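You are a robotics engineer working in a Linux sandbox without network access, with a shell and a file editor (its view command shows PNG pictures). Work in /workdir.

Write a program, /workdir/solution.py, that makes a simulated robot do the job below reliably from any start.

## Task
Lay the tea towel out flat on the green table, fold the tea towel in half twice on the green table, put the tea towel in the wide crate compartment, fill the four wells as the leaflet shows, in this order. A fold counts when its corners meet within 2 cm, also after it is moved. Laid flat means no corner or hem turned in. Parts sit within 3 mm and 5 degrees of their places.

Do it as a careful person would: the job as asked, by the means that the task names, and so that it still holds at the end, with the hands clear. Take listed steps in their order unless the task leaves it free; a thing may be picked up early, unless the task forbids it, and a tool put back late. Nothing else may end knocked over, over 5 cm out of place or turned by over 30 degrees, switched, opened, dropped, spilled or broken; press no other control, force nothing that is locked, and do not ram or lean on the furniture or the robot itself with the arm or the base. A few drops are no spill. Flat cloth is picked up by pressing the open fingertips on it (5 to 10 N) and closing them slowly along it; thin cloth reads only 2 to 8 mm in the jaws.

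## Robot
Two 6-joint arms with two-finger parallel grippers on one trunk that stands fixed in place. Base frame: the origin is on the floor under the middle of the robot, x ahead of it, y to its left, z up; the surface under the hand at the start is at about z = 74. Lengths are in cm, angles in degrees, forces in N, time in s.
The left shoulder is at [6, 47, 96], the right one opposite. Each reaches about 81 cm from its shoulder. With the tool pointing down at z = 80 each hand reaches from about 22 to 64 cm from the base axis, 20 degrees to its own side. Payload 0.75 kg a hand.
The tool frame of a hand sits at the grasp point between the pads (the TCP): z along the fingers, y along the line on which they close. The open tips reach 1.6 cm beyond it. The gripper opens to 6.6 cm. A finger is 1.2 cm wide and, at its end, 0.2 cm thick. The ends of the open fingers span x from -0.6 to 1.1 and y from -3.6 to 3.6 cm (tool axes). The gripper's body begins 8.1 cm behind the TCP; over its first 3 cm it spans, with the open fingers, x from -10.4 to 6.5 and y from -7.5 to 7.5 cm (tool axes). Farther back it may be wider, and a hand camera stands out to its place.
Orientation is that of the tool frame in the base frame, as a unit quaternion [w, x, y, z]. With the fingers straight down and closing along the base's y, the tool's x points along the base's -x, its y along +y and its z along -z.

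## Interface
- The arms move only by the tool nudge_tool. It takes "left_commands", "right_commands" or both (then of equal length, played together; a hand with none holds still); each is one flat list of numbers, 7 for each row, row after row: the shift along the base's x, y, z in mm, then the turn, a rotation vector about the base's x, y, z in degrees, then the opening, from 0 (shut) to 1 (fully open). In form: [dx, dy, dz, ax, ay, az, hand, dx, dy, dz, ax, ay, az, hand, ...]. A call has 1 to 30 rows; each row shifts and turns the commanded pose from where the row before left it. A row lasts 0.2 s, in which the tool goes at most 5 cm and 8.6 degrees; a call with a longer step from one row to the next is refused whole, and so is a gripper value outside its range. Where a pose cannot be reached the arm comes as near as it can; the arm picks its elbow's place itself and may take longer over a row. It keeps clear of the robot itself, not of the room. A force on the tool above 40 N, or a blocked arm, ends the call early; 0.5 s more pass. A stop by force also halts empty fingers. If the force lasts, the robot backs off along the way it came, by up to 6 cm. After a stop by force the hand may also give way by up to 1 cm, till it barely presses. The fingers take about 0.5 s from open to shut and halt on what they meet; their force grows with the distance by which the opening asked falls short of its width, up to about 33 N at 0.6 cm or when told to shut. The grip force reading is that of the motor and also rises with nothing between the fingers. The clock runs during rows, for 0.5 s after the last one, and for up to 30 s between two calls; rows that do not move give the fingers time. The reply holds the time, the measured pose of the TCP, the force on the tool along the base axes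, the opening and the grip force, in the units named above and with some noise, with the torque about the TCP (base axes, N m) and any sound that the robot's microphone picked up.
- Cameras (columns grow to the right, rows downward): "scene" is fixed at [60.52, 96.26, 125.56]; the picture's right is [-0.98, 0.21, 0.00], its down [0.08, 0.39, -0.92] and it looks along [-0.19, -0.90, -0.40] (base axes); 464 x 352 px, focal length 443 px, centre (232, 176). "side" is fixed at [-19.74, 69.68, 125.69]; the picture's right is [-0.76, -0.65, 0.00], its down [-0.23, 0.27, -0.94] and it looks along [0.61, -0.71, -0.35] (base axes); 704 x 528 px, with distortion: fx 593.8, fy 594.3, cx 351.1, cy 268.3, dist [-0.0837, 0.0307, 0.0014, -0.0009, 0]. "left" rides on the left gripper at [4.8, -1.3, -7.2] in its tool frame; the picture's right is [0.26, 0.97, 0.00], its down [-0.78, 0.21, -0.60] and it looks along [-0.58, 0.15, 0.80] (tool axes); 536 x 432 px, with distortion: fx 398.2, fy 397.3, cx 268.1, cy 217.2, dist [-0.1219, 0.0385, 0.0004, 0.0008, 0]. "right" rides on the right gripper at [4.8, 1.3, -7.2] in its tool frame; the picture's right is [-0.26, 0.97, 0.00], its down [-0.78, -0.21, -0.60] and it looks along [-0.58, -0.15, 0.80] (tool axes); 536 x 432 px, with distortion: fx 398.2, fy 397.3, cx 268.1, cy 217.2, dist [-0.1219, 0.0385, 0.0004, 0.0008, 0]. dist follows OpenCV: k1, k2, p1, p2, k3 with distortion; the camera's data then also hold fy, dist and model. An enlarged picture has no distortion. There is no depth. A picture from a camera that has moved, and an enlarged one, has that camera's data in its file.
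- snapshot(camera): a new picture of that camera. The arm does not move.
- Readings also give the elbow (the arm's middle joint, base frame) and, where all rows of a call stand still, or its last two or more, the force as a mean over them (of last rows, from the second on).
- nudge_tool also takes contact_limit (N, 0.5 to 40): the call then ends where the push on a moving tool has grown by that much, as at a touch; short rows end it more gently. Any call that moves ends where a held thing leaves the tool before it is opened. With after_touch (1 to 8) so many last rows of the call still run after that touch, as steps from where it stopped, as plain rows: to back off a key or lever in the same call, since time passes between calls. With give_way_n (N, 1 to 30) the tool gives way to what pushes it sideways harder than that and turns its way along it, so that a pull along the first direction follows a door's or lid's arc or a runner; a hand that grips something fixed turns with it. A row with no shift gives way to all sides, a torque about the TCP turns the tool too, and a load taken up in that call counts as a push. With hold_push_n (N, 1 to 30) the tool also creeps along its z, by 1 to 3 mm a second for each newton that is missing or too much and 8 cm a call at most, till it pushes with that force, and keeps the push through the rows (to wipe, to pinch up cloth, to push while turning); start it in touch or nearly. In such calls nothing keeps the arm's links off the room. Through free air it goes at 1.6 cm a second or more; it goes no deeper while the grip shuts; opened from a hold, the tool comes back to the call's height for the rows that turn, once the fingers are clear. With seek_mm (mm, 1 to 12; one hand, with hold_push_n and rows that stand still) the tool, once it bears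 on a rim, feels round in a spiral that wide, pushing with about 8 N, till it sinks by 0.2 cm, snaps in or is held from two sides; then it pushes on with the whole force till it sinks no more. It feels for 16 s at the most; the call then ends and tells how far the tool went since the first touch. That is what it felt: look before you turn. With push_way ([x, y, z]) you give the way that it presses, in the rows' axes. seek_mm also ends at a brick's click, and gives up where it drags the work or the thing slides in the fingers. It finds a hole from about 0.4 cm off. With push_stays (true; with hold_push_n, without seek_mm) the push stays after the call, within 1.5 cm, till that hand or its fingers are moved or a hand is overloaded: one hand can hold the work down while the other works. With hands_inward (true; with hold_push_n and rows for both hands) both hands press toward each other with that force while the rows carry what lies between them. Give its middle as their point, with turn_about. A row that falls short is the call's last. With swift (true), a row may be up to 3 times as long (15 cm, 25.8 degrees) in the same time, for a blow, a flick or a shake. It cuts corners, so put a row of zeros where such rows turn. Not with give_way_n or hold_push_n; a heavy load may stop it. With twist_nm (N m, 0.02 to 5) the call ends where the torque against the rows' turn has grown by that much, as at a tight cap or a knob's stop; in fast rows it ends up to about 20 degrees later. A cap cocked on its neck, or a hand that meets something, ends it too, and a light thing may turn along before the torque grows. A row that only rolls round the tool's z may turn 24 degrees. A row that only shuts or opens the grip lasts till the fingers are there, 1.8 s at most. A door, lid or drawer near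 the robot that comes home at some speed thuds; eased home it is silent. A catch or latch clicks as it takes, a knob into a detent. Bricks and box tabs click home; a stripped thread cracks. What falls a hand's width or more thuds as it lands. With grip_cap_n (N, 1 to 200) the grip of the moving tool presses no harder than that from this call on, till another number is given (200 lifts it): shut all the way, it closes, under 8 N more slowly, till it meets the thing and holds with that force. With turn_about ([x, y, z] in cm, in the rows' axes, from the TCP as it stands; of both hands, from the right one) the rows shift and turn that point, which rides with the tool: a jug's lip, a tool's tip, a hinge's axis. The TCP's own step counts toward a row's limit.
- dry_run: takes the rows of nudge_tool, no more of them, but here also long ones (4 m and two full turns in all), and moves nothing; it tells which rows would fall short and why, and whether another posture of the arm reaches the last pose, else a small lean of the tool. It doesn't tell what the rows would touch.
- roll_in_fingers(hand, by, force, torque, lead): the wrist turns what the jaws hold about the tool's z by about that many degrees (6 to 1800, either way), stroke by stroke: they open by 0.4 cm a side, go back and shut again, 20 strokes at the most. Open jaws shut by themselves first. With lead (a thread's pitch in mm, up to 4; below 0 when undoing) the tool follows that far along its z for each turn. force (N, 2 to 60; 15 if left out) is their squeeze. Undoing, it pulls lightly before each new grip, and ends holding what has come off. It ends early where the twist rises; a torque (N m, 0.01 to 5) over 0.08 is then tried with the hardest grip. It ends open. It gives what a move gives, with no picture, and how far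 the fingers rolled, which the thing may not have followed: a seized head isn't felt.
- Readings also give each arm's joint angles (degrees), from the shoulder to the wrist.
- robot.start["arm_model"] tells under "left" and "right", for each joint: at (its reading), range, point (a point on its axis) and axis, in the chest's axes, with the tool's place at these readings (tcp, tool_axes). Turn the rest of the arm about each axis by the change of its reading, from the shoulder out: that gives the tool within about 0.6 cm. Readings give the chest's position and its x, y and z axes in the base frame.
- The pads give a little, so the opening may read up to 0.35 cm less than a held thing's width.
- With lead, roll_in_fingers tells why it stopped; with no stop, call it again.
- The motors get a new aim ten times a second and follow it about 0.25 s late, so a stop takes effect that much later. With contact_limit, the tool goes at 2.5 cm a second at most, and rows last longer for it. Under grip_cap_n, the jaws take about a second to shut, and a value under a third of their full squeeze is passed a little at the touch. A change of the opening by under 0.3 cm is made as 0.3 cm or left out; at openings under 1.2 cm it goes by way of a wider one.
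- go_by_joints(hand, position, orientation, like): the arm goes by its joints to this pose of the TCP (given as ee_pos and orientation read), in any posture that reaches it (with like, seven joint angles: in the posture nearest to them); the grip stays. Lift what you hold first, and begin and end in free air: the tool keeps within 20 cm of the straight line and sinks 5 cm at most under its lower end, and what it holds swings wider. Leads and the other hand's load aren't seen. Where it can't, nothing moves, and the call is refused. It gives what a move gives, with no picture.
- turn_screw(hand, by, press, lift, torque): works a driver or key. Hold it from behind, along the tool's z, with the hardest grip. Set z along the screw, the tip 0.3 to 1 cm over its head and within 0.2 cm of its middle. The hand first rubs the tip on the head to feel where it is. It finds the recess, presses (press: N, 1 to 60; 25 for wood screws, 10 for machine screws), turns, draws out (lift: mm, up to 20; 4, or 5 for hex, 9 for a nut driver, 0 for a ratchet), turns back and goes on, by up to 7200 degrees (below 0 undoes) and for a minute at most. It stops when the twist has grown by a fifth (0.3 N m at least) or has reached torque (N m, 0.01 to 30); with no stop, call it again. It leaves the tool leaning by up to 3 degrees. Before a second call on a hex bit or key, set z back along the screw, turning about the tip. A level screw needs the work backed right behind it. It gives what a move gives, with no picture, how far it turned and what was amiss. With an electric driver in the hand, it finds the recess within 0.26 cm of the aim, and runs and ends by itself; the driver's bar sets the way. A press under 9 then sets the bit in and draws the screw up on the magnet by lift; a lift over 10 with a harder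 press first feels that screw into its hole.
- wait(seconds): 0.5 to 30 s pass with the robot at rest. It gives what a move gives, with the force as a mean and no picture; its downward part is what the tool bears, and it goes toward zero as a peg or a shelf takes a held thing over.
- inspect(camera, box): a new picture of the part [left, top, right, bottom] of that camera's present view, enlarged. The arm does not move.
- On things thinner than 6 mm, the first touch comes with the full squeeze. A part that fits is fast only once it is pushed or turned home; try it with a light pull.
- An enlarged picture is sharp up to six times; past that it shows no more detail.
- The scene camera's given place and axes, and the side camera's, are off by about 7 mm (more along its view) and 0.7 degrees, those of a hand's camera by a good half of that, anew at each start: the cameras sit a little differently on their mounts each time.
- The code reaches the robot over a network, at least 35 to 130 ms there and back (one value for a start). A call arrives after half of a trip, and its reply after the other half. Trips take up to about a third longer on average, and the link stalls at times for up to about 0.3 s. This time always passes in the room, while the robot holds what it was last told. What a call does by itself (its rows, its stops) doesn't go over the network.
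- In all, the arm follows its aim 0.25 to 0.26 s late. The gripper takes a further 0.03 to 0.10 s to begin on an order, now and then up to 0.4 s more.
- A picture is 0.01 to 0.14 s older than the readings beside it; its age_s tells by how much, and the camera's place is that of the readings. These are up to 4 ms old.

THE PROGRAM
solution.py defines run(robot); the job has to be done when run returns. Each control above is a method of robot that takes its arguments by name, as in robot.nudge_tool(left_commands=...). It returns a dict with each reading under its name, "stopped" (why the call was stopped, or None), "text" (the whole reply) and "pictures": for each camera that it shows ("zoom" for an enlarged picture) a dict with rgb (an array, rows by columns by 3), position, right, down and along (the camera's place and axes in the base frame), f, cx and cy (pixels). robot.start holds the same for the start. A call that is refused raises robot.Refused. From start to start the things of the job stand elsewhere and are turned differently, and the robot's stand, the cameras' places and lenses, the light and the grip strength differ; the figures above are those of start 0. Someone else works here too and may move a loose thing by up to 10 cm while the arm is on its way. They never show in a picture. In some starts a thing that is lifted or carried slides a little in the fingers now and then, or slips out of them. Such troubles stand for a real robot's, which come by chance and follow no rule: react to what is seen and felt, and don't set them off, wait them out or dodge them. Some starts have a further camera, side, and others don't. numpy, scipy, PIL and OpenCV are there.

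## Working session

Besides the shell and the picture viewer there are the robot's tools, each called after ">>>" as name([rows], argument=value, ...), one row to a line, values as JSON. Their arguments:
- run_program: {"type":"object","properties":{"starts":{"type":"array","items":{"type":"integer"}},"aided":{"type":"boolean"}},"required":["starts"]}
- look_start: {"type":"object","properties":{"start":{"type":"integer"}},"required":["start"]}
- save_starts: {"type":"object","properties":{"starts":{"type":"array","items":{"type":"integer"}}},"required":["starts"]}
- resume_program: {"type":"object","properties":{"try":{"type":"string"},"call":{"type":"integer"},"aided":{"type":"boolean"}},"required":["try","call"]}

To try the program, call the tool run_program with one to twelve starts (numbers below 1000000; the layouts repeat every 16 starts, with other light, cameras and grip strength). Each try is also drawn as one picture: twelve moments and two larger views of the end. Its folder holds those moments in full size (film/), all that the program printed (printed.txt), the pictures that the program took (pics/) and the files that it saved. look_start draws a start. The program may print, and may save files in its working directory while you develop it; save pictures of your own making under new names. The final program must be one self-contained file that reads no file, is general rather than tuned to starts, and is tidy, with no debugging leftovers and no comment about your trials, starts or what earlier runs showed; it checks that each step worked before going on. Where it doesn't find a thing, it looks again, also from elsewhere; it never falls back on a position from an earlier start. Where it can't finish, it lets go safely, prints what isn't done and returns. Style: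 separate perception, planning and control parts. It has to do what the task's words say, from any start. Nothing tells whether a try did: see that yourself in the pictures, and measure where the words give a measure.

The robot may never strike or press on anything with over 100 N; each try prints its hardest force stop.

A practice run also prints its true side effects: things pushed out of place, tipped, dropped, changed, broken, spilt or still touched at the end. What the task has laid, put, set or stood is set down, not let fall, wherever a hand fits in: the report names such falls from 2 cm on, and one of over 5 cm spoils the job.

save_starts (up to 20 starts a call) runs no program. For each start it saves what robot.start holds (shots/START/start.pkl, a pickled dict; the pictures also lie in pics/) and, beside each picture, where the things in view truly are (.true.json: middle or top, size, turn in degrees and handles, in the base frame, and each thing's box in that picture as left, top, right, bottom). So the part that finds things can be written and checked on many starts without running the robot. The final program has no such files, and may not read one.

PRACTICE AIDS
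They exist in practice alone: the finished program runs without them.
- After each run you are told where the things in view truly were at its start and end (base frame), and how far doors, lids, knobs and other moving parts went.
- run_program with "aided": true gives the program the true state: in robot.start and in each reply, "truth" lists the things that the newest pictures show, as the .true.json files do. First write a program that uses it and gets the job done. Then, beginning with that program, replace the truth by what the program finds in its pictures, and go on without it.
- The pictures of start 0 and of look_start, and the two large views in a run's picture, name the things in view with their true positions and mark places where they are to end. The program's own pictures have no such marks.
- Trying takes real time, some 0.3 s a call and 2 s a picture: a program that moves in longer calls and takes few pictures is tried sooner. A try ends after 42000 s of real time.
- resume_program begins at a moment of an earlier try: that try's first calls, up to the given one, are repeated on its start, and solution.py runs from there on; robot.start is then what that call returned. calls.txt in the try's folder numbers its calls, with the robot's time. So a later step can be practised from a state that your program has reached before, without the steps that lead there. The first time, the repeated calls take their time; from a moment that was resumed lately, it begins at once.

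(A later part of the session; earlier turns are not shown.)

View /workdir/view/a.png

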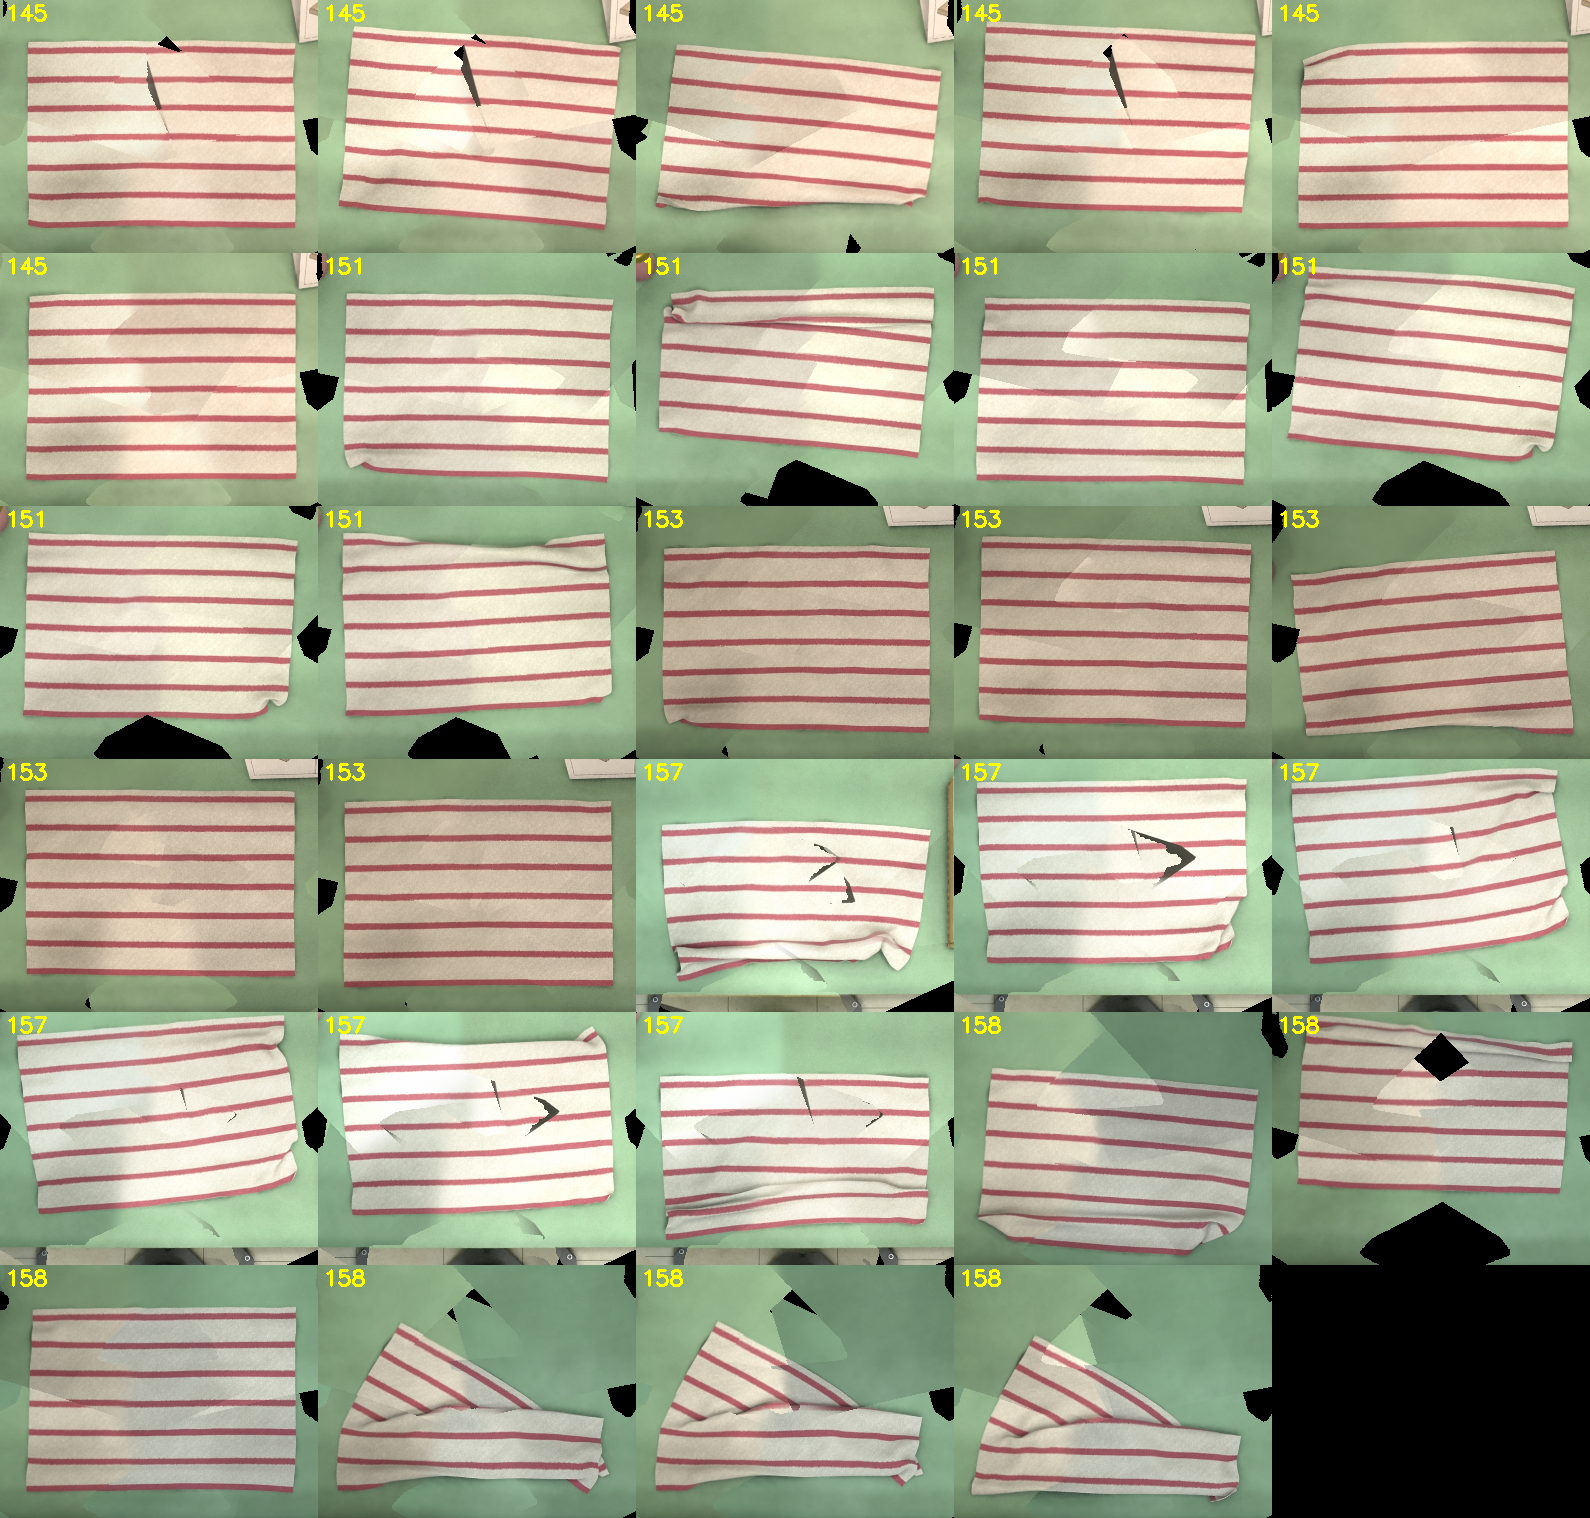

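```bash
cd /workdir; wc -l src/*.py; cat src/a_base.py; cat src/f_plan.py
```

```text
   184 src/a_base.py
   182 src/b_view.py
   312 src/c_things.py
   148 src/d_towel.py
   477 src/f_plan.py
   269 src/g_rig.py
   513 src/h_job.py
  2085 total
"""Flatten and fold a tea towel, lay it in the gift crate and fill the crate's four wells.

Lengths are in cm and angles in degrees, in the robot's base frame.  The file has five
parts: geometry, perception, planning, control, and the steps of the job.
"""
import contextlib
import itertools
import math
from collections import namedtuple
from functools import cached_property, partial

import cv2
import numpy as np
from scipy import ndimage
from scipy.optimize import least_squares
from scipy.spatial.transform import Rotation

HANDS = ("left", "right")
SIDE = {"left": 1, "right": -1}
TABLE_Z = 74.0
JAW_SPAN = 6.6
TIP_REACH = 1.6


class Failure(Exception):
    """A step cannot be done."""


# ======================================================================================
# Geometry
# ======================================================================================

Pose = namedtuple("Pose", "p R")
UP = np.array([0.0, 0.0, 1.0])
TOOL_DOWN = np.diag([-1.0, 1.0, -1.0])


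def unit(v):
    v = np.asarray(v, float)
    return v / (np.linalg.norm(v, axis=-1, keepdims=True) + 1e-12)


def norm(v):
    return np.linalg.norm(v, axis=-1)


def rot(axis, angle):
    """The turn about axis 0, 1 or 2."""
    c, s = math.cos(math.radians(angle)), math.sin(math.radians(angle))
    i, j = (axis + 1) % 3, (axis + 2) % 3
    R = np.eye(3)
    R[i, i], R[i, j], R[j, i], R[j, j] = c, -s, s, c
    return R


def turn_matrix(vector):
    return cv2.Rodrigues(np.radians(np.asarray(vector, float)))[0]


def turn_vector(R):
    return np.degrees(Rotation.from_matrix(R).as_rotvec())


def tool_axes(yaw=0.0, pitch=0.0, roll=0.0):
    """Fingers down and the camera facing along yaw; pitch leans the fingers that way."""
    return rot(2, yaw) @ rot(1, -pitch) @ rot(0, roll) @ TOOL_DOWN


def heading(v):
    return math.degrees(math.atan2(v[1], v[0]))


def along(angle):
    return np.array([math.cos(math.radians(angle)), math.sin(math.radians(angle))])


def across(v):
    return np.stack([-v[..., 1], v[..., 0]], -1)


def wrap(angle, period=360.0):
    return (angle + period / 2) % period - period / 2


def at_height(xy, z):
    xy = np.asarray(xy, float)[..., :2]
    return np.concatenate([xy, np.broadcast_to(z, xy.shape[:-1])[..., None]], -1)


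def blend(a, b, share):
    return Pose(a.p + (b.p - a.p) * share, turn_matrix(turn_vector(b.R @ a.R.T) * share) @ a.R)


def pose_gap(a, b, length, angle):
    """How many steps of that length and angle lie between two poses."""
    return max(norm(b.p - a.p) / length, norm(turn_vector(b.R @ a.R.T)) / angle)


def raised(pose, height):
    return Pose(pose.p + UP * height, pose.R)


def drawn_back(pose, way):
    return Pose(pose.p - pose.R[:, 2] * way, pose.R)


class Arm:
    """One arm's kinematics, and how its true posture differs from the motors' readings."""

    JOINTS = [0, 1, 3, 4, 5, 6]
    FLANGE_TO_TOOL = np.array([[0.0, 0.0, 1.0], [0.0, 1.0, 0.0], [-1.0, 0.0, 0.0]])
    UPPER, ELBOW_CRANK, FOREARM, HAND = 30.594, 11.31, 30.0, 19.97
    FRICTION = np.array([0.30, 0.25, 0.28, 0.14, 0.08, 0.30])
    SOFTNESS = np.array([0.0, 0.18, 0.17, 1.1, 0.9, 0.0])
    # Joint offsets, the camera's turn and shift on its mount, and three joints' scale errors.
    ERROR_SPREAD = np.array([1.0, 1.0, 1.0, 2.5, 2.5, 2.5] + [0.35] * 3 + [0.3] * 3 + [0.25] * 3)

    def __init__(self, hand, start):
        model = start["arm_model"][hand]
        self.hand = hand
        self.shoulder = np.add(model["point"][1], np.round(start["chest position"], 1))
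        self.sign = np.array([-1.0, 1, 1, -1, 1, -1]) if hand == "left" else np.ones(6)
        self.low, self.high = np.array(model["range"], float)[self.JOINTS].T
        self.errors = np.zeros(len(self.ERROR_SPREAD))

    def links(self, q):
        """The axes of waist, forearm, wrist and flange, and the places of elbow and wrist."""
        q = q * self.sign
        waist = rot(2, q[0])
        elbow = self.shoulder + waist @ rot(1, q[1] + self.ELBOW_CRANK)[:, 2] * self.UPPER
        forearm = waist @ rot(1, q[1] + q[2] - 90)
        wrist = forearm @ rot(0, q[3])
        flange = wrist @ rot(1, q[4]) @ rot(0, q[5])
        return waist, forearm, wrist, flange, elbow, elbow + forearm[:, 0] * self.FOREARM

    def forward(self, q):
        flange, _, wrist = self.links(q)[3:]
        return Pose(wrist + flange[:, 0] * self.HAND, flange @ self.FLANGE_TO_TOOL)

    def inverse(self, pose, margin=0.0):
        """The elbow-up joint angles for a pose, or None if they lack this much room."""
        w = pose.p - pose.R[:, 2] * self.HAND - self.shoulder
        d = norm(w)
        if not 12.0 < d < self.UPPER + self.FOREARM - 0.02:
            return None
        lift = math.acos((self.UPPER ** 2 + d * d - self.FOREARM ** 2) / (2 * self.UPPER * d))
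        bend = math.acos((self.UPPER ** 2 + self.FOREARM ** 2 - d * d) / (2 * self.UPPER * self.FOREARM))
        q1 = heading(w)
        q2 = math.degrees(math.atan2(math.hypot(w[0], w[1]), w[2]) - lift) - self.ELBOW_CRANK
        q3 = 180 - math.degrees(bend) + self.ELBOW_CRANK
        N = (rot(2, q1) @ rot(1, q2 + q3 - 90)).T @ pose.R @ self.FLANGE_TO_TOOL.T
        wrist = np.degrees([math.atan2(N[1, 0], -N[2, 0]), math.acos(np.clip(N[0, 0], -1, 1)),
                            math.atan2(N[0, 1], N[0, 2])])
        q = np.r_[q1, q2, q3, wrist] * self.sign
        return q if self.room(q) >= margin else None

    def room(self, q):
        """How far the joints are from their ends, a straight elbow and a straight wrist."""
        return min((q - self.low).min(), (self.high - q).min(),
                   (q[2] - self.ELBOW_CRANK - 18) / 2, q[4] - 8)

    def offset(self, q, errors=None):
        """True joint angles less their readings."""
        errors = self.errors if errors is None else errors
        scale = np.zeros(6)
        scale[[1, 2, 4]] = errors[12:15] * np.radians(q[[1, 2, 4]] - [20, 80, 80])
        return errors[:6] + scale

    def rest_error(self, q, direction, push=0.0):
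        """How far each joint stops from its aim after moving in the given direction."""
        sag = self.sag(q, push)
        return sag - direction * (self.FRICTION + 0.35 * abs(sag))

    def sag(self, q, push=0.0):
        """How far each joint bends from its aim, with the fingertips pushing down by so many N."""
        waist, forearm, wrist, flange, elbow, centre = self.links(q)
        masses = [((self.shoulder + elbow) / 2, 0.8), ((elbow + centre) / 2, 0.75),
                  (centre + flange[:, 0] * 8 + flange[:, 2] * 1.5, 0.7),
                  (centre + flange[:, 0] * (self.HAND + TIP_REACH), -push / 9.81)]
        axes = [(self.shoulder, waist[:, 1], 0), (elbow, waist[:, 1], 1),
                (centre, forearm[:, 0], 2), (centre, wrist[:, 1], 2)]
        moments = [sum(kg * 0.0981 * ((c[0] - o[0]) * a[1] - (c[1] - o[1]) * a[0]) for c, kg in masses[i:])
                   for o, a, i in axes]
        return np.r_[0.0, moments, 0.0] * self.sign * self.SOFTNESS


# ======================================================================================
# Planning
# ======================================================================================

CAMERA_PLACE = {"left": np.array([4.8, -1.3, -7.2]), "right": np.array([4.8, 1.3, -7.2])}
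# The line of sight through the middle of the gap that the open fingers leave.
CAMERA_SIGHT = {"left": unit([-0.46, 0.15, 0.89]), "right": unit([-0.46, -0.15, 0.89])}
FINGERTIP = np.array([0.25, 0.0, TIP_REACH])
CRUISE_Z = 87.0
PITCHES = sorted(range(-33, 43, 3), key=abs)
# The width of cloth that is gathered into a ridge by a corner, and its crest's place along the long and the short hem.
RIDGE_WIDTH, CORNER_CREST, HELPER_CREST = 4.2, (2.3, 3.4), (2.3, 3.4)
CREASE_WIDTH, CREASE_SHIFT, CREASE_INSET = 5.2, 0.6, 2.6
SCOOP_DEPTH, SCOOP_STEP = 5.6, 0.4
HOME = {h: Pose(np.array([33.0, 38.0 * SIDE[h], 100.0]), tool_axes()) for h in HANDS}


def viewing_pose(hand, target, distance, R):
    return Pose(np.asarray(target, float) - R @ (CAMERA_SIGHT[hand] * distance + CAMERA_PLACE[hand]), R)


# Looks over the whole table from varied postures: x and y looked at, distance, yaw, pitch, roll.
SURVEY = {
    "left": [(37, 36, 46, 0, -20, 0), (62, 34, 46, 15, 4, 0), (58, 14, 46, -20, 8, -14), (48, 38, 34, -95, -14, 10),
             (34, 12, 38, -50, -20, 6), (46, -2, 40, -25, -2, -16), (48, 0, 32, -60, 8, 0), (46, -4, 44, -95, -4, 18),
             (44, -36, 60, -75, 26, 8), (62, -26, 56, -50, 30, -10)],
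    "right": [(38, -8, 44, 25, -14, 16), (46, -8, 32, 45, 10, 0), (48, -8, 42, 75, 0, -6), (44, -34, 30, 80, -6, -14),
              (44, -46, 36, 50, -14, 10), (46, -44, 44, 0, -10, 0), (46, -48, 40, -40, -4, -14), (44, -46, 28, 10, 0, -14),
              (66, -42, 44, 0, 26, 0), (62, -34, 46, 10, 16, 14)],
}


def survey_poses():
    return [{h: viewing_pose(h, (x, y, TABLE_Z + 2), distance, tool_axes(*angles))
             for h, (x, y, distance, *angles) in zip(HANDS, looks)} for looks in zip(*(SURVEY[h] for h in HANDS))]


def tip_pose(tip, R):
    return Pose(np.asarray(tip, float) - R @ FINGERTIP, R)


def tip_of(pose):
    return pose.p + pose.R @ FINGERTIP


def reaching(arm, tip, R, margin=3.0):
    """The fingertips at a point, the tool leaned from the axes R as little as reach demands."""
    axis = at_height(-across(unit((tip - arm.shoulder)[:2])), 0.0)
    for lean in range(0, 100, 2):
        pose = tip_pose(tip, turn_matrix(axis * lean) @ R)
        if arm.inverse(pose, margin) is not None:
            return pose
    raise Failure(f"the {arm.hand} hand cannot reach {np.round(tip)}")


# ---- keeping clear

class Block:
    """An obstacle: a box on the table whose near face may lean back."""

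    def __init__(self, centre, yaw, half, top, slope=0.0):
        u, v, foot = at_height(along(yaw), 0.0), at_height(along(yaw + 90), 0.0), at_height(centre, TABLE_Z)
        self.normals = np.array([u, v, -v, unit(UP * slope - u), UP])
        faces = [foot + u * half[0], foot + v * half[1], foot - v * half[1], foot - u * half[0], UP * top]
        self.offsets = (self.normals * faces).sum(1)

    def distance(self, points):
        beyond = points @ self.normals.T - self.offsets
        return norm(np.maximum(beyond, 0)) + np.minimum(beyond.max(-1), 0)


STAND = Block((0, 0), 0, (20, 100), 83.0)
# Balls that cover the gripper's body: x, y, z in the tool frame, and radius.
GRIPPER_BALLS = np.array([(0, 5.3, -10, 2.6), (0, -5.3, -10, 2.6), (0, 0, -11, 3.6), (-7.2, 0, -10.5, 3.3),
                          (-7.5, 0, -13.5, 3.3), (4.6, 0, -9, 2.6), (0, 0, -15.5, 4), (0, 0, -20, 4)])


def arm_balls(arm, q, width):
    """Centres and radii of balls that cover a hand and its forearm."""
    tool, (elbow, wrist) = arm.forward(q), arm.links(q)[4:]
    fingers = [(0.25, side * (width / 2 + h / 4), TIP_REACH - h, 0.6 + h / 4) for side in (1, -1) for h in (0.7, 2, 4, 6.5)]
    local = np.vstack([fingers, GRIPPER_BALLS])
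    forearm = wrist + np.outer([0.2, 0.4, 0.6, 0.8], elbow - wrist)
    return np.vstack([tool.p + local[:, :3] @ tool.R.T, forearm]), np.r_[local[:, 3], [3.6] * 4]


def gap_to_blocks(balls, blocks):
    return min((block.distance(balls[0]) - balls[1]).min() for block in blocks)


def gap_between(a, b):
    return (norm(a[0][:, None] - b[0]) - a[1][:, None] - b[1]).min()


def joint_tracks(routes):
    """Fine steps through each hand's list of joint angles, with the hands in step."""
    counts = 1 + np.max([abs(np.diff(route, axis=0)).max(1) for route in routes.values()], axis=0) // 3
    times = np.concatenate([[0]] + [i + np.arange(1, n + 1) / n for i, n in enumerate(counts)])
    return {h: np.array([np.interp(times, np.arange(len(route)), q) for q in np.transpose(route)]).T
            for h, route in routes.items()}


def plan_travel(arms, now, ends, blocks):
    """Joint tracks, stage by stage, that take hands over the things and past each other."""
    def over(hand, q, z):
        pose = arms[hand].forward(q)
        if pose.p[2] >= z:
            return q
        return arms[hand].inverse(reaching(arms[hand], tip_of(raised(pose, z - pose.p[2])), pose.R, -2), -2)

    def gap(state, moving):
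        balls = {h: arm_balls(arms[h], state[h], JAW_SPAN) for h in HANDS}
        return min([gap_between(*balls.values())]
                   + [gap_to_blocks(balls[h], blocks) for h in moving if balls[h][0][0, 2] > CRUISE_Z - 4])

    def expand(stages, z):
        state, tracks, least = dict(now), [], 9.0
        for stage in stages:
            routes = {h: [state[h], over(h, state[h], z), over(h, q, z), q] for h, q in stage.items()}
            tracks.append(joint_tracks(routes))
            for i in range(2, len(next(iter(tracks[-1].values()))), 2):
                state.update({h: track[i] for h, track in tracks[-1].items()})
                least = min(least, gap(state, stage))
            state.update(stage)
        return least, tracks

    home = {h: arms[h].inverse(HOME[h]) for h in HANDS}
    singly = [{h: q} for h, q in ends.items()]
    aside = [{h: home[h]} for h in HANDS]
    orders = [[ends], singly, singly[::-1]] if len(ends) == 2 else [[ends], [dict(home, **ends)]]
    orders += [[step, ends] for step in aside] + [[home, ends], aside + singly, aside[::-1] + singly[::-1]]
    best = (-math.inf, None)
    for z, stages in itertools.product((CRUISE_Z, CRUISE_Z + 8), orders):
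        best = max(best, expand(stages, z), key=lambda plan: round(plan[0], 1))
        if best[0] >= 1.0:
            break
    if best[0] < min(0.0, gap(now, HANDS)) - 1.0:
        raise Failure("there is no free way for the hands")
    return best[1]


def plan_look(arm, spot, distance, blocks, least_pitch=-24):
    """A clear pose from which a hand's camera looks at a spot as steeply as reach allows."""
    bearing = heading(spot[:2] - arm.shoulder[:2])
    for farther, pitch, swing in itertools.product(range(0, 31, 6), range(least_pitch, 49, 4), (0, -30, 30)):
        pose = viewing_pose(arm.hand, at_height(spot, TABLE_Z), distance + farther, tool_axes(bearing + swing, pitch))
        q = arm.inverse(pose, 2)
        if q is not None and pose.p[2] > CRUISE_Z - 2 and gap_to_blocks(arm_balls(arm, q, JAW_SPAN), blocks) > 2:
            return pose
    raise Failure(f"the {arm.hand} hand cannot look at {np.round(spot)}")


def plan_looks(arms, spots, distance, blocks):
    """Viewing poses for one hand or both, slanted enough to keep them apart."""
    for least_pitch in range(-24, 25, 8):
        poses = {h: plan_look(arms[h], np.asarray(spot), distance, blocks, least_pitch) for h, spot in spots.items()}
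        balls = [arm_balls(arms[h], arms[h].inverse(pose), JAW_SPAN) for h, pose in poses.items()]
        if len(balls) == 1 or gap_between(*balls) > 4:
            break
    return poses


# ---- sharing out the table
< truncated lines 359-383 >
...id[np.argsort(norm(grid - shoulder[:2]))]


def block_of(solid, pose):
    """The obstacle that a thing is."""
    yaw = heading(max(pose.R.T[:2], key=lambda axis: norm(axis[:2])))
    extent = solid.points @ pose.R.T @ rot(2, yaw)
    slope = LEAFLET_SIZE[0] / 2 / LEAFLET_SIZE[2] if solid is LEAFLET else 0.0
    return Block(pose.p, yaw, extent[:, :2].max(0), pose.p[2] + extent[:, 2].max(), slope)


# ---- pinching, sliding and carrying cloth

class Pinch:
    """One fingertip stands on the cloth at a spot, the other a width out from it, and they shut.

    With sweep 0 they meet in the middle; with sweep 1 only the outer finger moves.  The inner
    one stands a step higher, and the cloth is later to be turned by the angle goal.
    """

    def __init__(self, arm, spot, out, width, yaw, pitch, goal=0.0, sweep=0.0, step=0.0):
        self.arm, self.spot, self.out, self.width, self.yaw, self.pitch = arm, spot, out, width, yaw, pitch
        self.goal, self.sweep, self.step = goal, sweep, step
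        self.turn, self.insets = 0.0, None

    def pose(self, width, z, shift=0.0):
        """The hand with the jaws that wide and the outer fingertip at the height z."""
        slope = self.step / max(width + 0.2, 1.5)
        R = turn_matrix(at_height(across(self.out), 0.0) * math.degrees(math.asin(slope))) @ tool_axes(self.yaw, self.pitch)
        middle = self.spot + shift + self.out * (self.width - self.sweep * (self.width - width)) / 2
        return tip_pose(at_height(middle, z + (width / 2 + 0.1) * slope + 0.6 * abs(R[2, 0])), R)

    def possible(self, blocks):
        joints = [self.arm.inverse(self.pose(w, TABLE_Z + z), 2) for w in (self.width, 0.4) for z in (0, 2.5)]
        return all(q is not None for q in joints) and gap_to_blocks(arm_balls(self.arm, joints[0], self.width), blocks) > 0.5

    @cached_property
    def balls(self):
        """The room that the hand takes when it has lifted the cloth."""
        return arm_balls(self.arm, self.arm.inverse(self.pose(0.4, TABLE_Z + 2.5)), 0.4)

    def carried(self, tip, turn=None):
        """The hand with the pinched spot at a point, turned about the vertical since the pinch."""
        return reaching(self.arm, tip, tool_axes(self.yaw + (self.turn if turn is None else turn)))

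    def undone_at(self, spot):
        """The pinch whose reverse opens this one out with the inner fingertip staying at a spot."""
        options = (Pinch(self.arm, spot, along(heading(self.out) + self.goal), self.width, self.yaw + self.goal, pitch,
                         sweep=1.0, step=self.step) for pitch in PITCHES)
        return cheapest(((abs(k.pitch), k) for k in options if k.possible([STAND])), "set the towel down")


def pinch_options(arm, spot, out, width, goal, blocks, **kind):
    """The ways to make a pinch, with their costs."""
    bearing = heading(spot - arm.shoulder[:2])
    for flip in (90, -90):
        yaw = bearing + wrap(heading(out) + flip - bearing)
        roll = max(abs(yaw - bearing), abs(yaw + goal - bearing))
        options = (Pinch(arm, spot, out, width, yaw, pitch, goal, **kind) for pitch in PITCHES)
        for pinch in itertools.islice((k for k in options if k.possible(blocks)), 1):
            yield abs(pinch.pitch) + 0.1 * roll + 2 * max(0, roll - 135), pinch


def cheapest(options, what):
    options = list(options)
    if not options:
        raise Failure(f"there is no way to {what}")
    return min(options, key=lambda option: option[0])[1]


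def ridge_pinches(arm, corner, crest, turn, bearing, blocks):
    """Pinches that raise a ridge beside a corner's long hem, with their costs.

    The cloth is later turned by about turn, so that this hem runs along the bearing.
    """
    hems, goal = np.array([corner.a, corner.b]), turn + wrap(bearing - heading(corner.a) - turn)
    for swing in (0, -12, 12, -24, 24):
        out = along(heading(-corner.b) + swing)
        for cost, pinch in pinch_options(arm, corner.p + crest @ hems - out * RIDGE_WIDTH / 2, out, RIDGE_WIDTH, goal, blocks):
            pinch.insets = hems @ (pinch.spot - corner.p)
            yield cost + abs(swing), pinch


def plan_hem_pinches(arms, hem, blocks):
    """Pinches on both corners of a hem that keep the hands apart, or None if they cannot reach them."""
    turn = (90 if hem.long else 180) - heading(hem.corners["left"].p - hem.corners["right"].p)
    kinds = {"left": (CORNER_CREST, turn, -90), "right": (CORNER_CREST, turn, 90) if hem.long else (HELPER_CREST, turn, -115)}
    options = [ridge_pinches(arms[h], hem.corners[h], *kinds[h], blocks) for h in HANDS]
    pairs = [(a_cost + b_cost + 8 * max(0, 2 - gap), {"left": a, "right": b})
             for (a_cost, a), (b_cost, b) in itertools.product(*options) for gap in [gap_between(a.balls, b.balls)] if gap > 0]
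    return cheapest(pairs, "pinch the towel's corners") if pairs else None


def plan_crease_pinch(arm, quad, blocks):
    """A pinch that raises the flat towel's middle line near one end."""
    crest = quad.ends[arm.hand] - quad.away * CREASE_SHIFT - quad.leftward * SIDE[arm.hand] * CREASE_INSET
    return cheapest(pinch_options(arm, crest - quad.away * CREASE_WIDTH / 2, quad.away, CREASE_WIDTH,
                                  wrap(90 - heading(quad.leftward)), blocks), "pinch the towel's middle")


def plan_packet_pinch(arm, quad, turn, blocks):
    """A pinch that scoops up all four layers at the folded towel's closed end."""
    spot = quad.ends["left"] - quad.leftward * SCOOP_DEPTH
    return cheapest(pinch_options(arm, spot, quad.leftward, 6.5, turn, blocks, sweep=1.0, step=SCOOP_STEP), "pinch the folded towel")


class Sheet:
    """The towel held by both hands a span apart, the left one along a heading from the right and a drop lower."""

    def __init__(self, pinches, span, angle, drop=0.0):
        self.pinches, self.span, self.angle, self.drop = pinches, span, angle, drop

    def station(self, middle, span, angle, share):
        """Each hand's point and turn."""
        return {h: (middle + at_height(along(angle) * span / 2 * SIDE[h], -self.drop * share * (h == "left")),
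                    k.turn + (k.goal - k.turn) * share) for h, k in self.pinches.items()}

    def at(self, x, y, height):
        return self.station(np.array([x, y, TABLE_Z + height]), self.span, self.angle, 1.0)

    def hoisted(self, tips, x, y, height):
        """Stations that lift the towel from where the fingertips are, and turn it on the way."""
        start, gap = (tips["left"] + tips["right"]) / 2, (tips["left"] - tips["right"])[:2]
        way, span = np.array([x, y, TABLE_Z + height]) - start, min(norm(gap), self.span)
        return [self.station(start + way * [t * t, t * t, min(1, 1.3 * t)], span + (self.span - span) * min(1, 1.6 * t),
                             heading(gap) + wrap(self.angle - heading(gap)) * t, t) for t in np.linspace(0.1, 1, 10)]


def plan_pull(arms, towel, hem, near_edge):
    """By how much the towel has to slide for both hands to reach a hem's corners with ease."""
    reaches = {"left": 55 if hem.long else 57, "right": 54}
    nearest = min(0.0, near_edge + 4 - towel.points[:, 0].min())
    shifts = np.array(list(itertools.product(np.arange(nearest, 10), range(-25, 26))))
    beyond = np.max([norm(hem.corners[h].p + shifts - arms[h].shoulder[:2]) - reaches[h] for h in HANDS], axis=0)
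    return shifts[np.argmin(norm(shifts) + 4 * np.maximum(beyond, 0))]


def leading_spot(towel, way):
    """The spot well inside the towel's outline from which it is best pulled along that way."""
    spots = towel.points - towel.outward * 3.6
    spots = spots[norm(spots[:, None] - towel.points).min(1) > 3.2]
    if len(spots) == 0:
        return towel.centre
    return spots[np.argmax((spots - towel.centre) @ way - abs((spots - towel.centre) @ across(way)))]


def plan_skid(arm, start, end, yaws, z):
    """Poses that take the fingertips along the table, turning from one yaw to the other."""
    count = 3 + int(max(norm(end - start) / 1.6, abs(yaws[1] - yaws[0]) / 5))
    for pitch in PITCHES:
        height = z + 0.6 * abs(math.sin(math.radians(pitch)))
        poses = [tip_pose(at_height(xy, height), tool_axes(yaw, pitch))
                 for xy, yaw in zip(np.linspace(start, end, count), np.linspace(*yaws, count))]
        if all(arm.inverse(raised(pose, lift), 2) is not None for pose in poses for lift in (0, 3)):
            return poses
    raise Failure(f"the {arm.hand} hand cannot slide the towel")


def plan_towel_slide(arms, towel, pull):
    """The hand that slides the heaped towel by as much of the pull as it can, and its poses."""
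    start = leading_spot(towel, unit(pull))
    for end in (start + pull * share for share in (1.0, 0.8, 0.6, 0.4)):
        for hand in sorted(HANDS, key=lambda h: norm(np.array([start, end]) - arms[h].shoulder[:2]).max()):
            yaw = heading((start + end) / 2 - arms[hand].shoulder[:2])
            with contextlib.suppress(Failure):
                return hand, plan_skid(arms[hand], start, end, (yaw, yaw), TABLE_Z + 0.6)
    raise Failure("the towel is out of reach")


class EndFold:
    """The poses of a hand that holds the strip's end by its faces and lays it on the other end."""

    def __init__(self, arm, end, way, depth):
        self.arm, self.end, self.way, self.depth = arm, end, way, depth

    def at(self, beyond, height, roll):
        """The fingertips so far along the strip from where they are to lay its end down, rolled as reach allows."""
        tip = at_height(self.end + self.way * (self.depth + beyond), TABLE_Z + height)
        poses = [tip_pose(tip, tool_axes(heading(self.way) - 90, 0, roll - less)) for less in range(0, 40, 2)]
        return next((pose for pose in poses if self.arm.inverse(pose, 1) is not None), poses[0])


# ---- carrying items

def moved_by(pose, local):
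    return Pose(pose.p + pose.R @ local.p, pose.R @ local.R)


def relative(pose, frame):
    return Pose((pose.p - frame.p) @ frame.R, frame.R.T @ pose.R)


def standing(pose):
    return pose.R[2, 2] > 0.9


Grip = namedtuple("Grip", "tool width")


def grips_on(item, pose, for_well):
    """Ways to hold an item, as the tool's pose in its axes; a well needs an upright hand on the broad faces."""
    yaws = range(0, 360, 15 if item.round else 180 if for_well else 90)
    leans = [0] if for_well else range(-60, 61, 6) if standing(pose) else range(-132, 133, 6)
    for R in itertools.starmap(tool_axes, itertools.product(yaws, leans)):
        width = item.size[0] if item.round else abs(R[:2, 1]) @ item.size[:2]
        if abs(pose.R[2] @ R[:, 1]) < (0.6 if item.round else 0.2) and pose.R[2] @ R[:, 2] < -0.6:
            if standing(pose):
                tip = UP * (item.size[2] / 2 - item.hold - 1.2 * (not for_well))
            else:
                tip = R[:, 2] * 0.8 + pose.R[2] * max(0, TABLE_Z + 1.3 - pose.p[2])
            yield Grip(tip_pose(tip, R), width)


def jaw_width(grip):
    return min(JAW_SPAN, grip.width + 2.6)


def pose_cost(arm, pose, width, blocks):
    """How awkward a pose for taking or leaving an item is; infinite if it is not clear or out of reach."""
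    joints = [arm.inverse(p, 2) for p in (pose, drawn_back(pose, 7))]
    if any(q is None for q in joints):
        return math.inf
    centres, radii = arm_balls(arm, joints[0], width)
    gap = gap_to_blocks((centres, radii), blocks)
    heights = centres[:, 2] - radii - TABLE_Z
    if gap < 0.2 or heights[:8].min() < 0 or heights[8:].min() < 1:
        return math.inf
    roll = abs(joints[0][5] + joints[0][3] * math.cos(math.radians(joints[0][4])))
    return math.degrees(math.acos(np.clip(-pose.R[2, 2], -1, 1))) + 0.08 * roll + 2 * max(0, roll - 140) + 8 * max(0, 2 - gap)


def item_gap(item, pose, blocks):
    return gap_to_blocks((pose.p + item.points @ pose.R.T, 0.0), blocks)


def plan_carry(arm, item, grip, start, goal, blocks):
    """Tool poses that take an item, as low as is clear, from over its start to over its goal."""
    tools = [moved_by(pose, grip.tool) for pose in (start, goal)]
    bearings = [heading(tool.p - arm.shoulder) for tool in tools]
    turn = np.diff([b + wrap(heading(tool.R[:, 1]) - 90 - b) for b, tool in zip(bearings, tools)])[0]
    for lift in (2.5, 5.5, 9.5):
        z = max(start.p[2] + lift, TABLE_Z + item.size.max() / 2 + lift)
        ends = Pose(at_height(start.p, z), start.R), Pose(at_height(goal.p, z), rot(2, -turn) @ goal.R)
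        shares = np.linspace(0, 1, 3 + int(norm(goal.p - start.p) / 4 + abs(turn) / 25))
        poses = [Pose(pose.p, rot(2, turn * t) @ pose.R) for t in shares for pose in [blend(*ends, t)]]
        joints = [arm.inverse(moved_by(pose, grip.tool), 0) for pose in poses]
        if all(q is not None and gap_to_blocks(arm_balls(arm, q, grip.width), blocks) > 1 and item_gap(item, pose, blocks) > 0.8
               for q, pose in zip(joints, poses)) and abs(np.diff(joints, axis=0)).max() < 90:
            return [moved_by(pose, grip.tool) for pose in poses]
    return None


def plan_move(arm, item, start, goals, blocks, for_well=False):
    """The handiest grip and goal for moving an item, or None."""
    grips = grips_on(item, start, for_well)
    picks = [(pose_cost(arm, moved_by(start, grip.tool), jaw_width(grip), blocks) + 2 * grip.width, grip) for grip in grips]
    goals = [goal for goal in goals if for_well or item_gap(item, goal, blocks) > 1]
    best = (math.inf, None)
    for pick_cost, grip in sorted(picks, key=lambda pick: pick[0]):
        for goal in goals if pick_cost < best[0] else []:
            cost = pick_cost + pose_cost(arm, moved_by(goal, grip.tool), grip.width + 1.2, blocks)
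            if cost < best[0] and plan_carry(arm, item, grip, start, goal, blocks):
                best = (cost, (grip, goal))
    return best[1]


def standing_at(item, xy):
    return [item.resting(xy, yaw) for yaw in range(0, 360, 15)]


def lying_at(item, xy, pose, shoulder):
    """Poses in which an item that lies like this one has its top toward a shoulder, ready to be stood up."""
    turn = heading(shoulder[:2] - xy) - heading(pose.R[:, 2])
    return [item.resting(xy, turn + swing, pose.R) for swing in (0, -30, 30)]


def plan_drag(arm, pose, toward, blocks):
    """Poses that draw an item, lying where it cannot be gripped, into the clear under the fingertips."""
    yaw, angle = heading(pose.p - arm.shoulder), heading(toward - pose.p[:2])
    ways = [np.linspace(pose.p, pose.p + at_height(along(angle + swing), 0.0) * 8, 6) for swing in (0, 30, -30, 60, -60)]
    way = max(ways, key=lambda way: min(4.5, gap_to_blocks((way[2:], 0.0), blocks)))
    return plan_skid(arm, way[0, :2], way[-1, :2], (yaw, yaw), 2 * pose.p[2] - TABLE_Z)


def seated_in(item, crate):
    """The item's poses in its well."""
    centre = crate.p + crate.R @ at_height(item.well, (CRATE_SIZE[2] + item.size[2]) / 2 - WELL_DEPTH)
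    return [Pose(centre, crate.R @ rot(2, yaw)) for yaw in (range(0, 360, 15) if item.round else (90, 270))]
```

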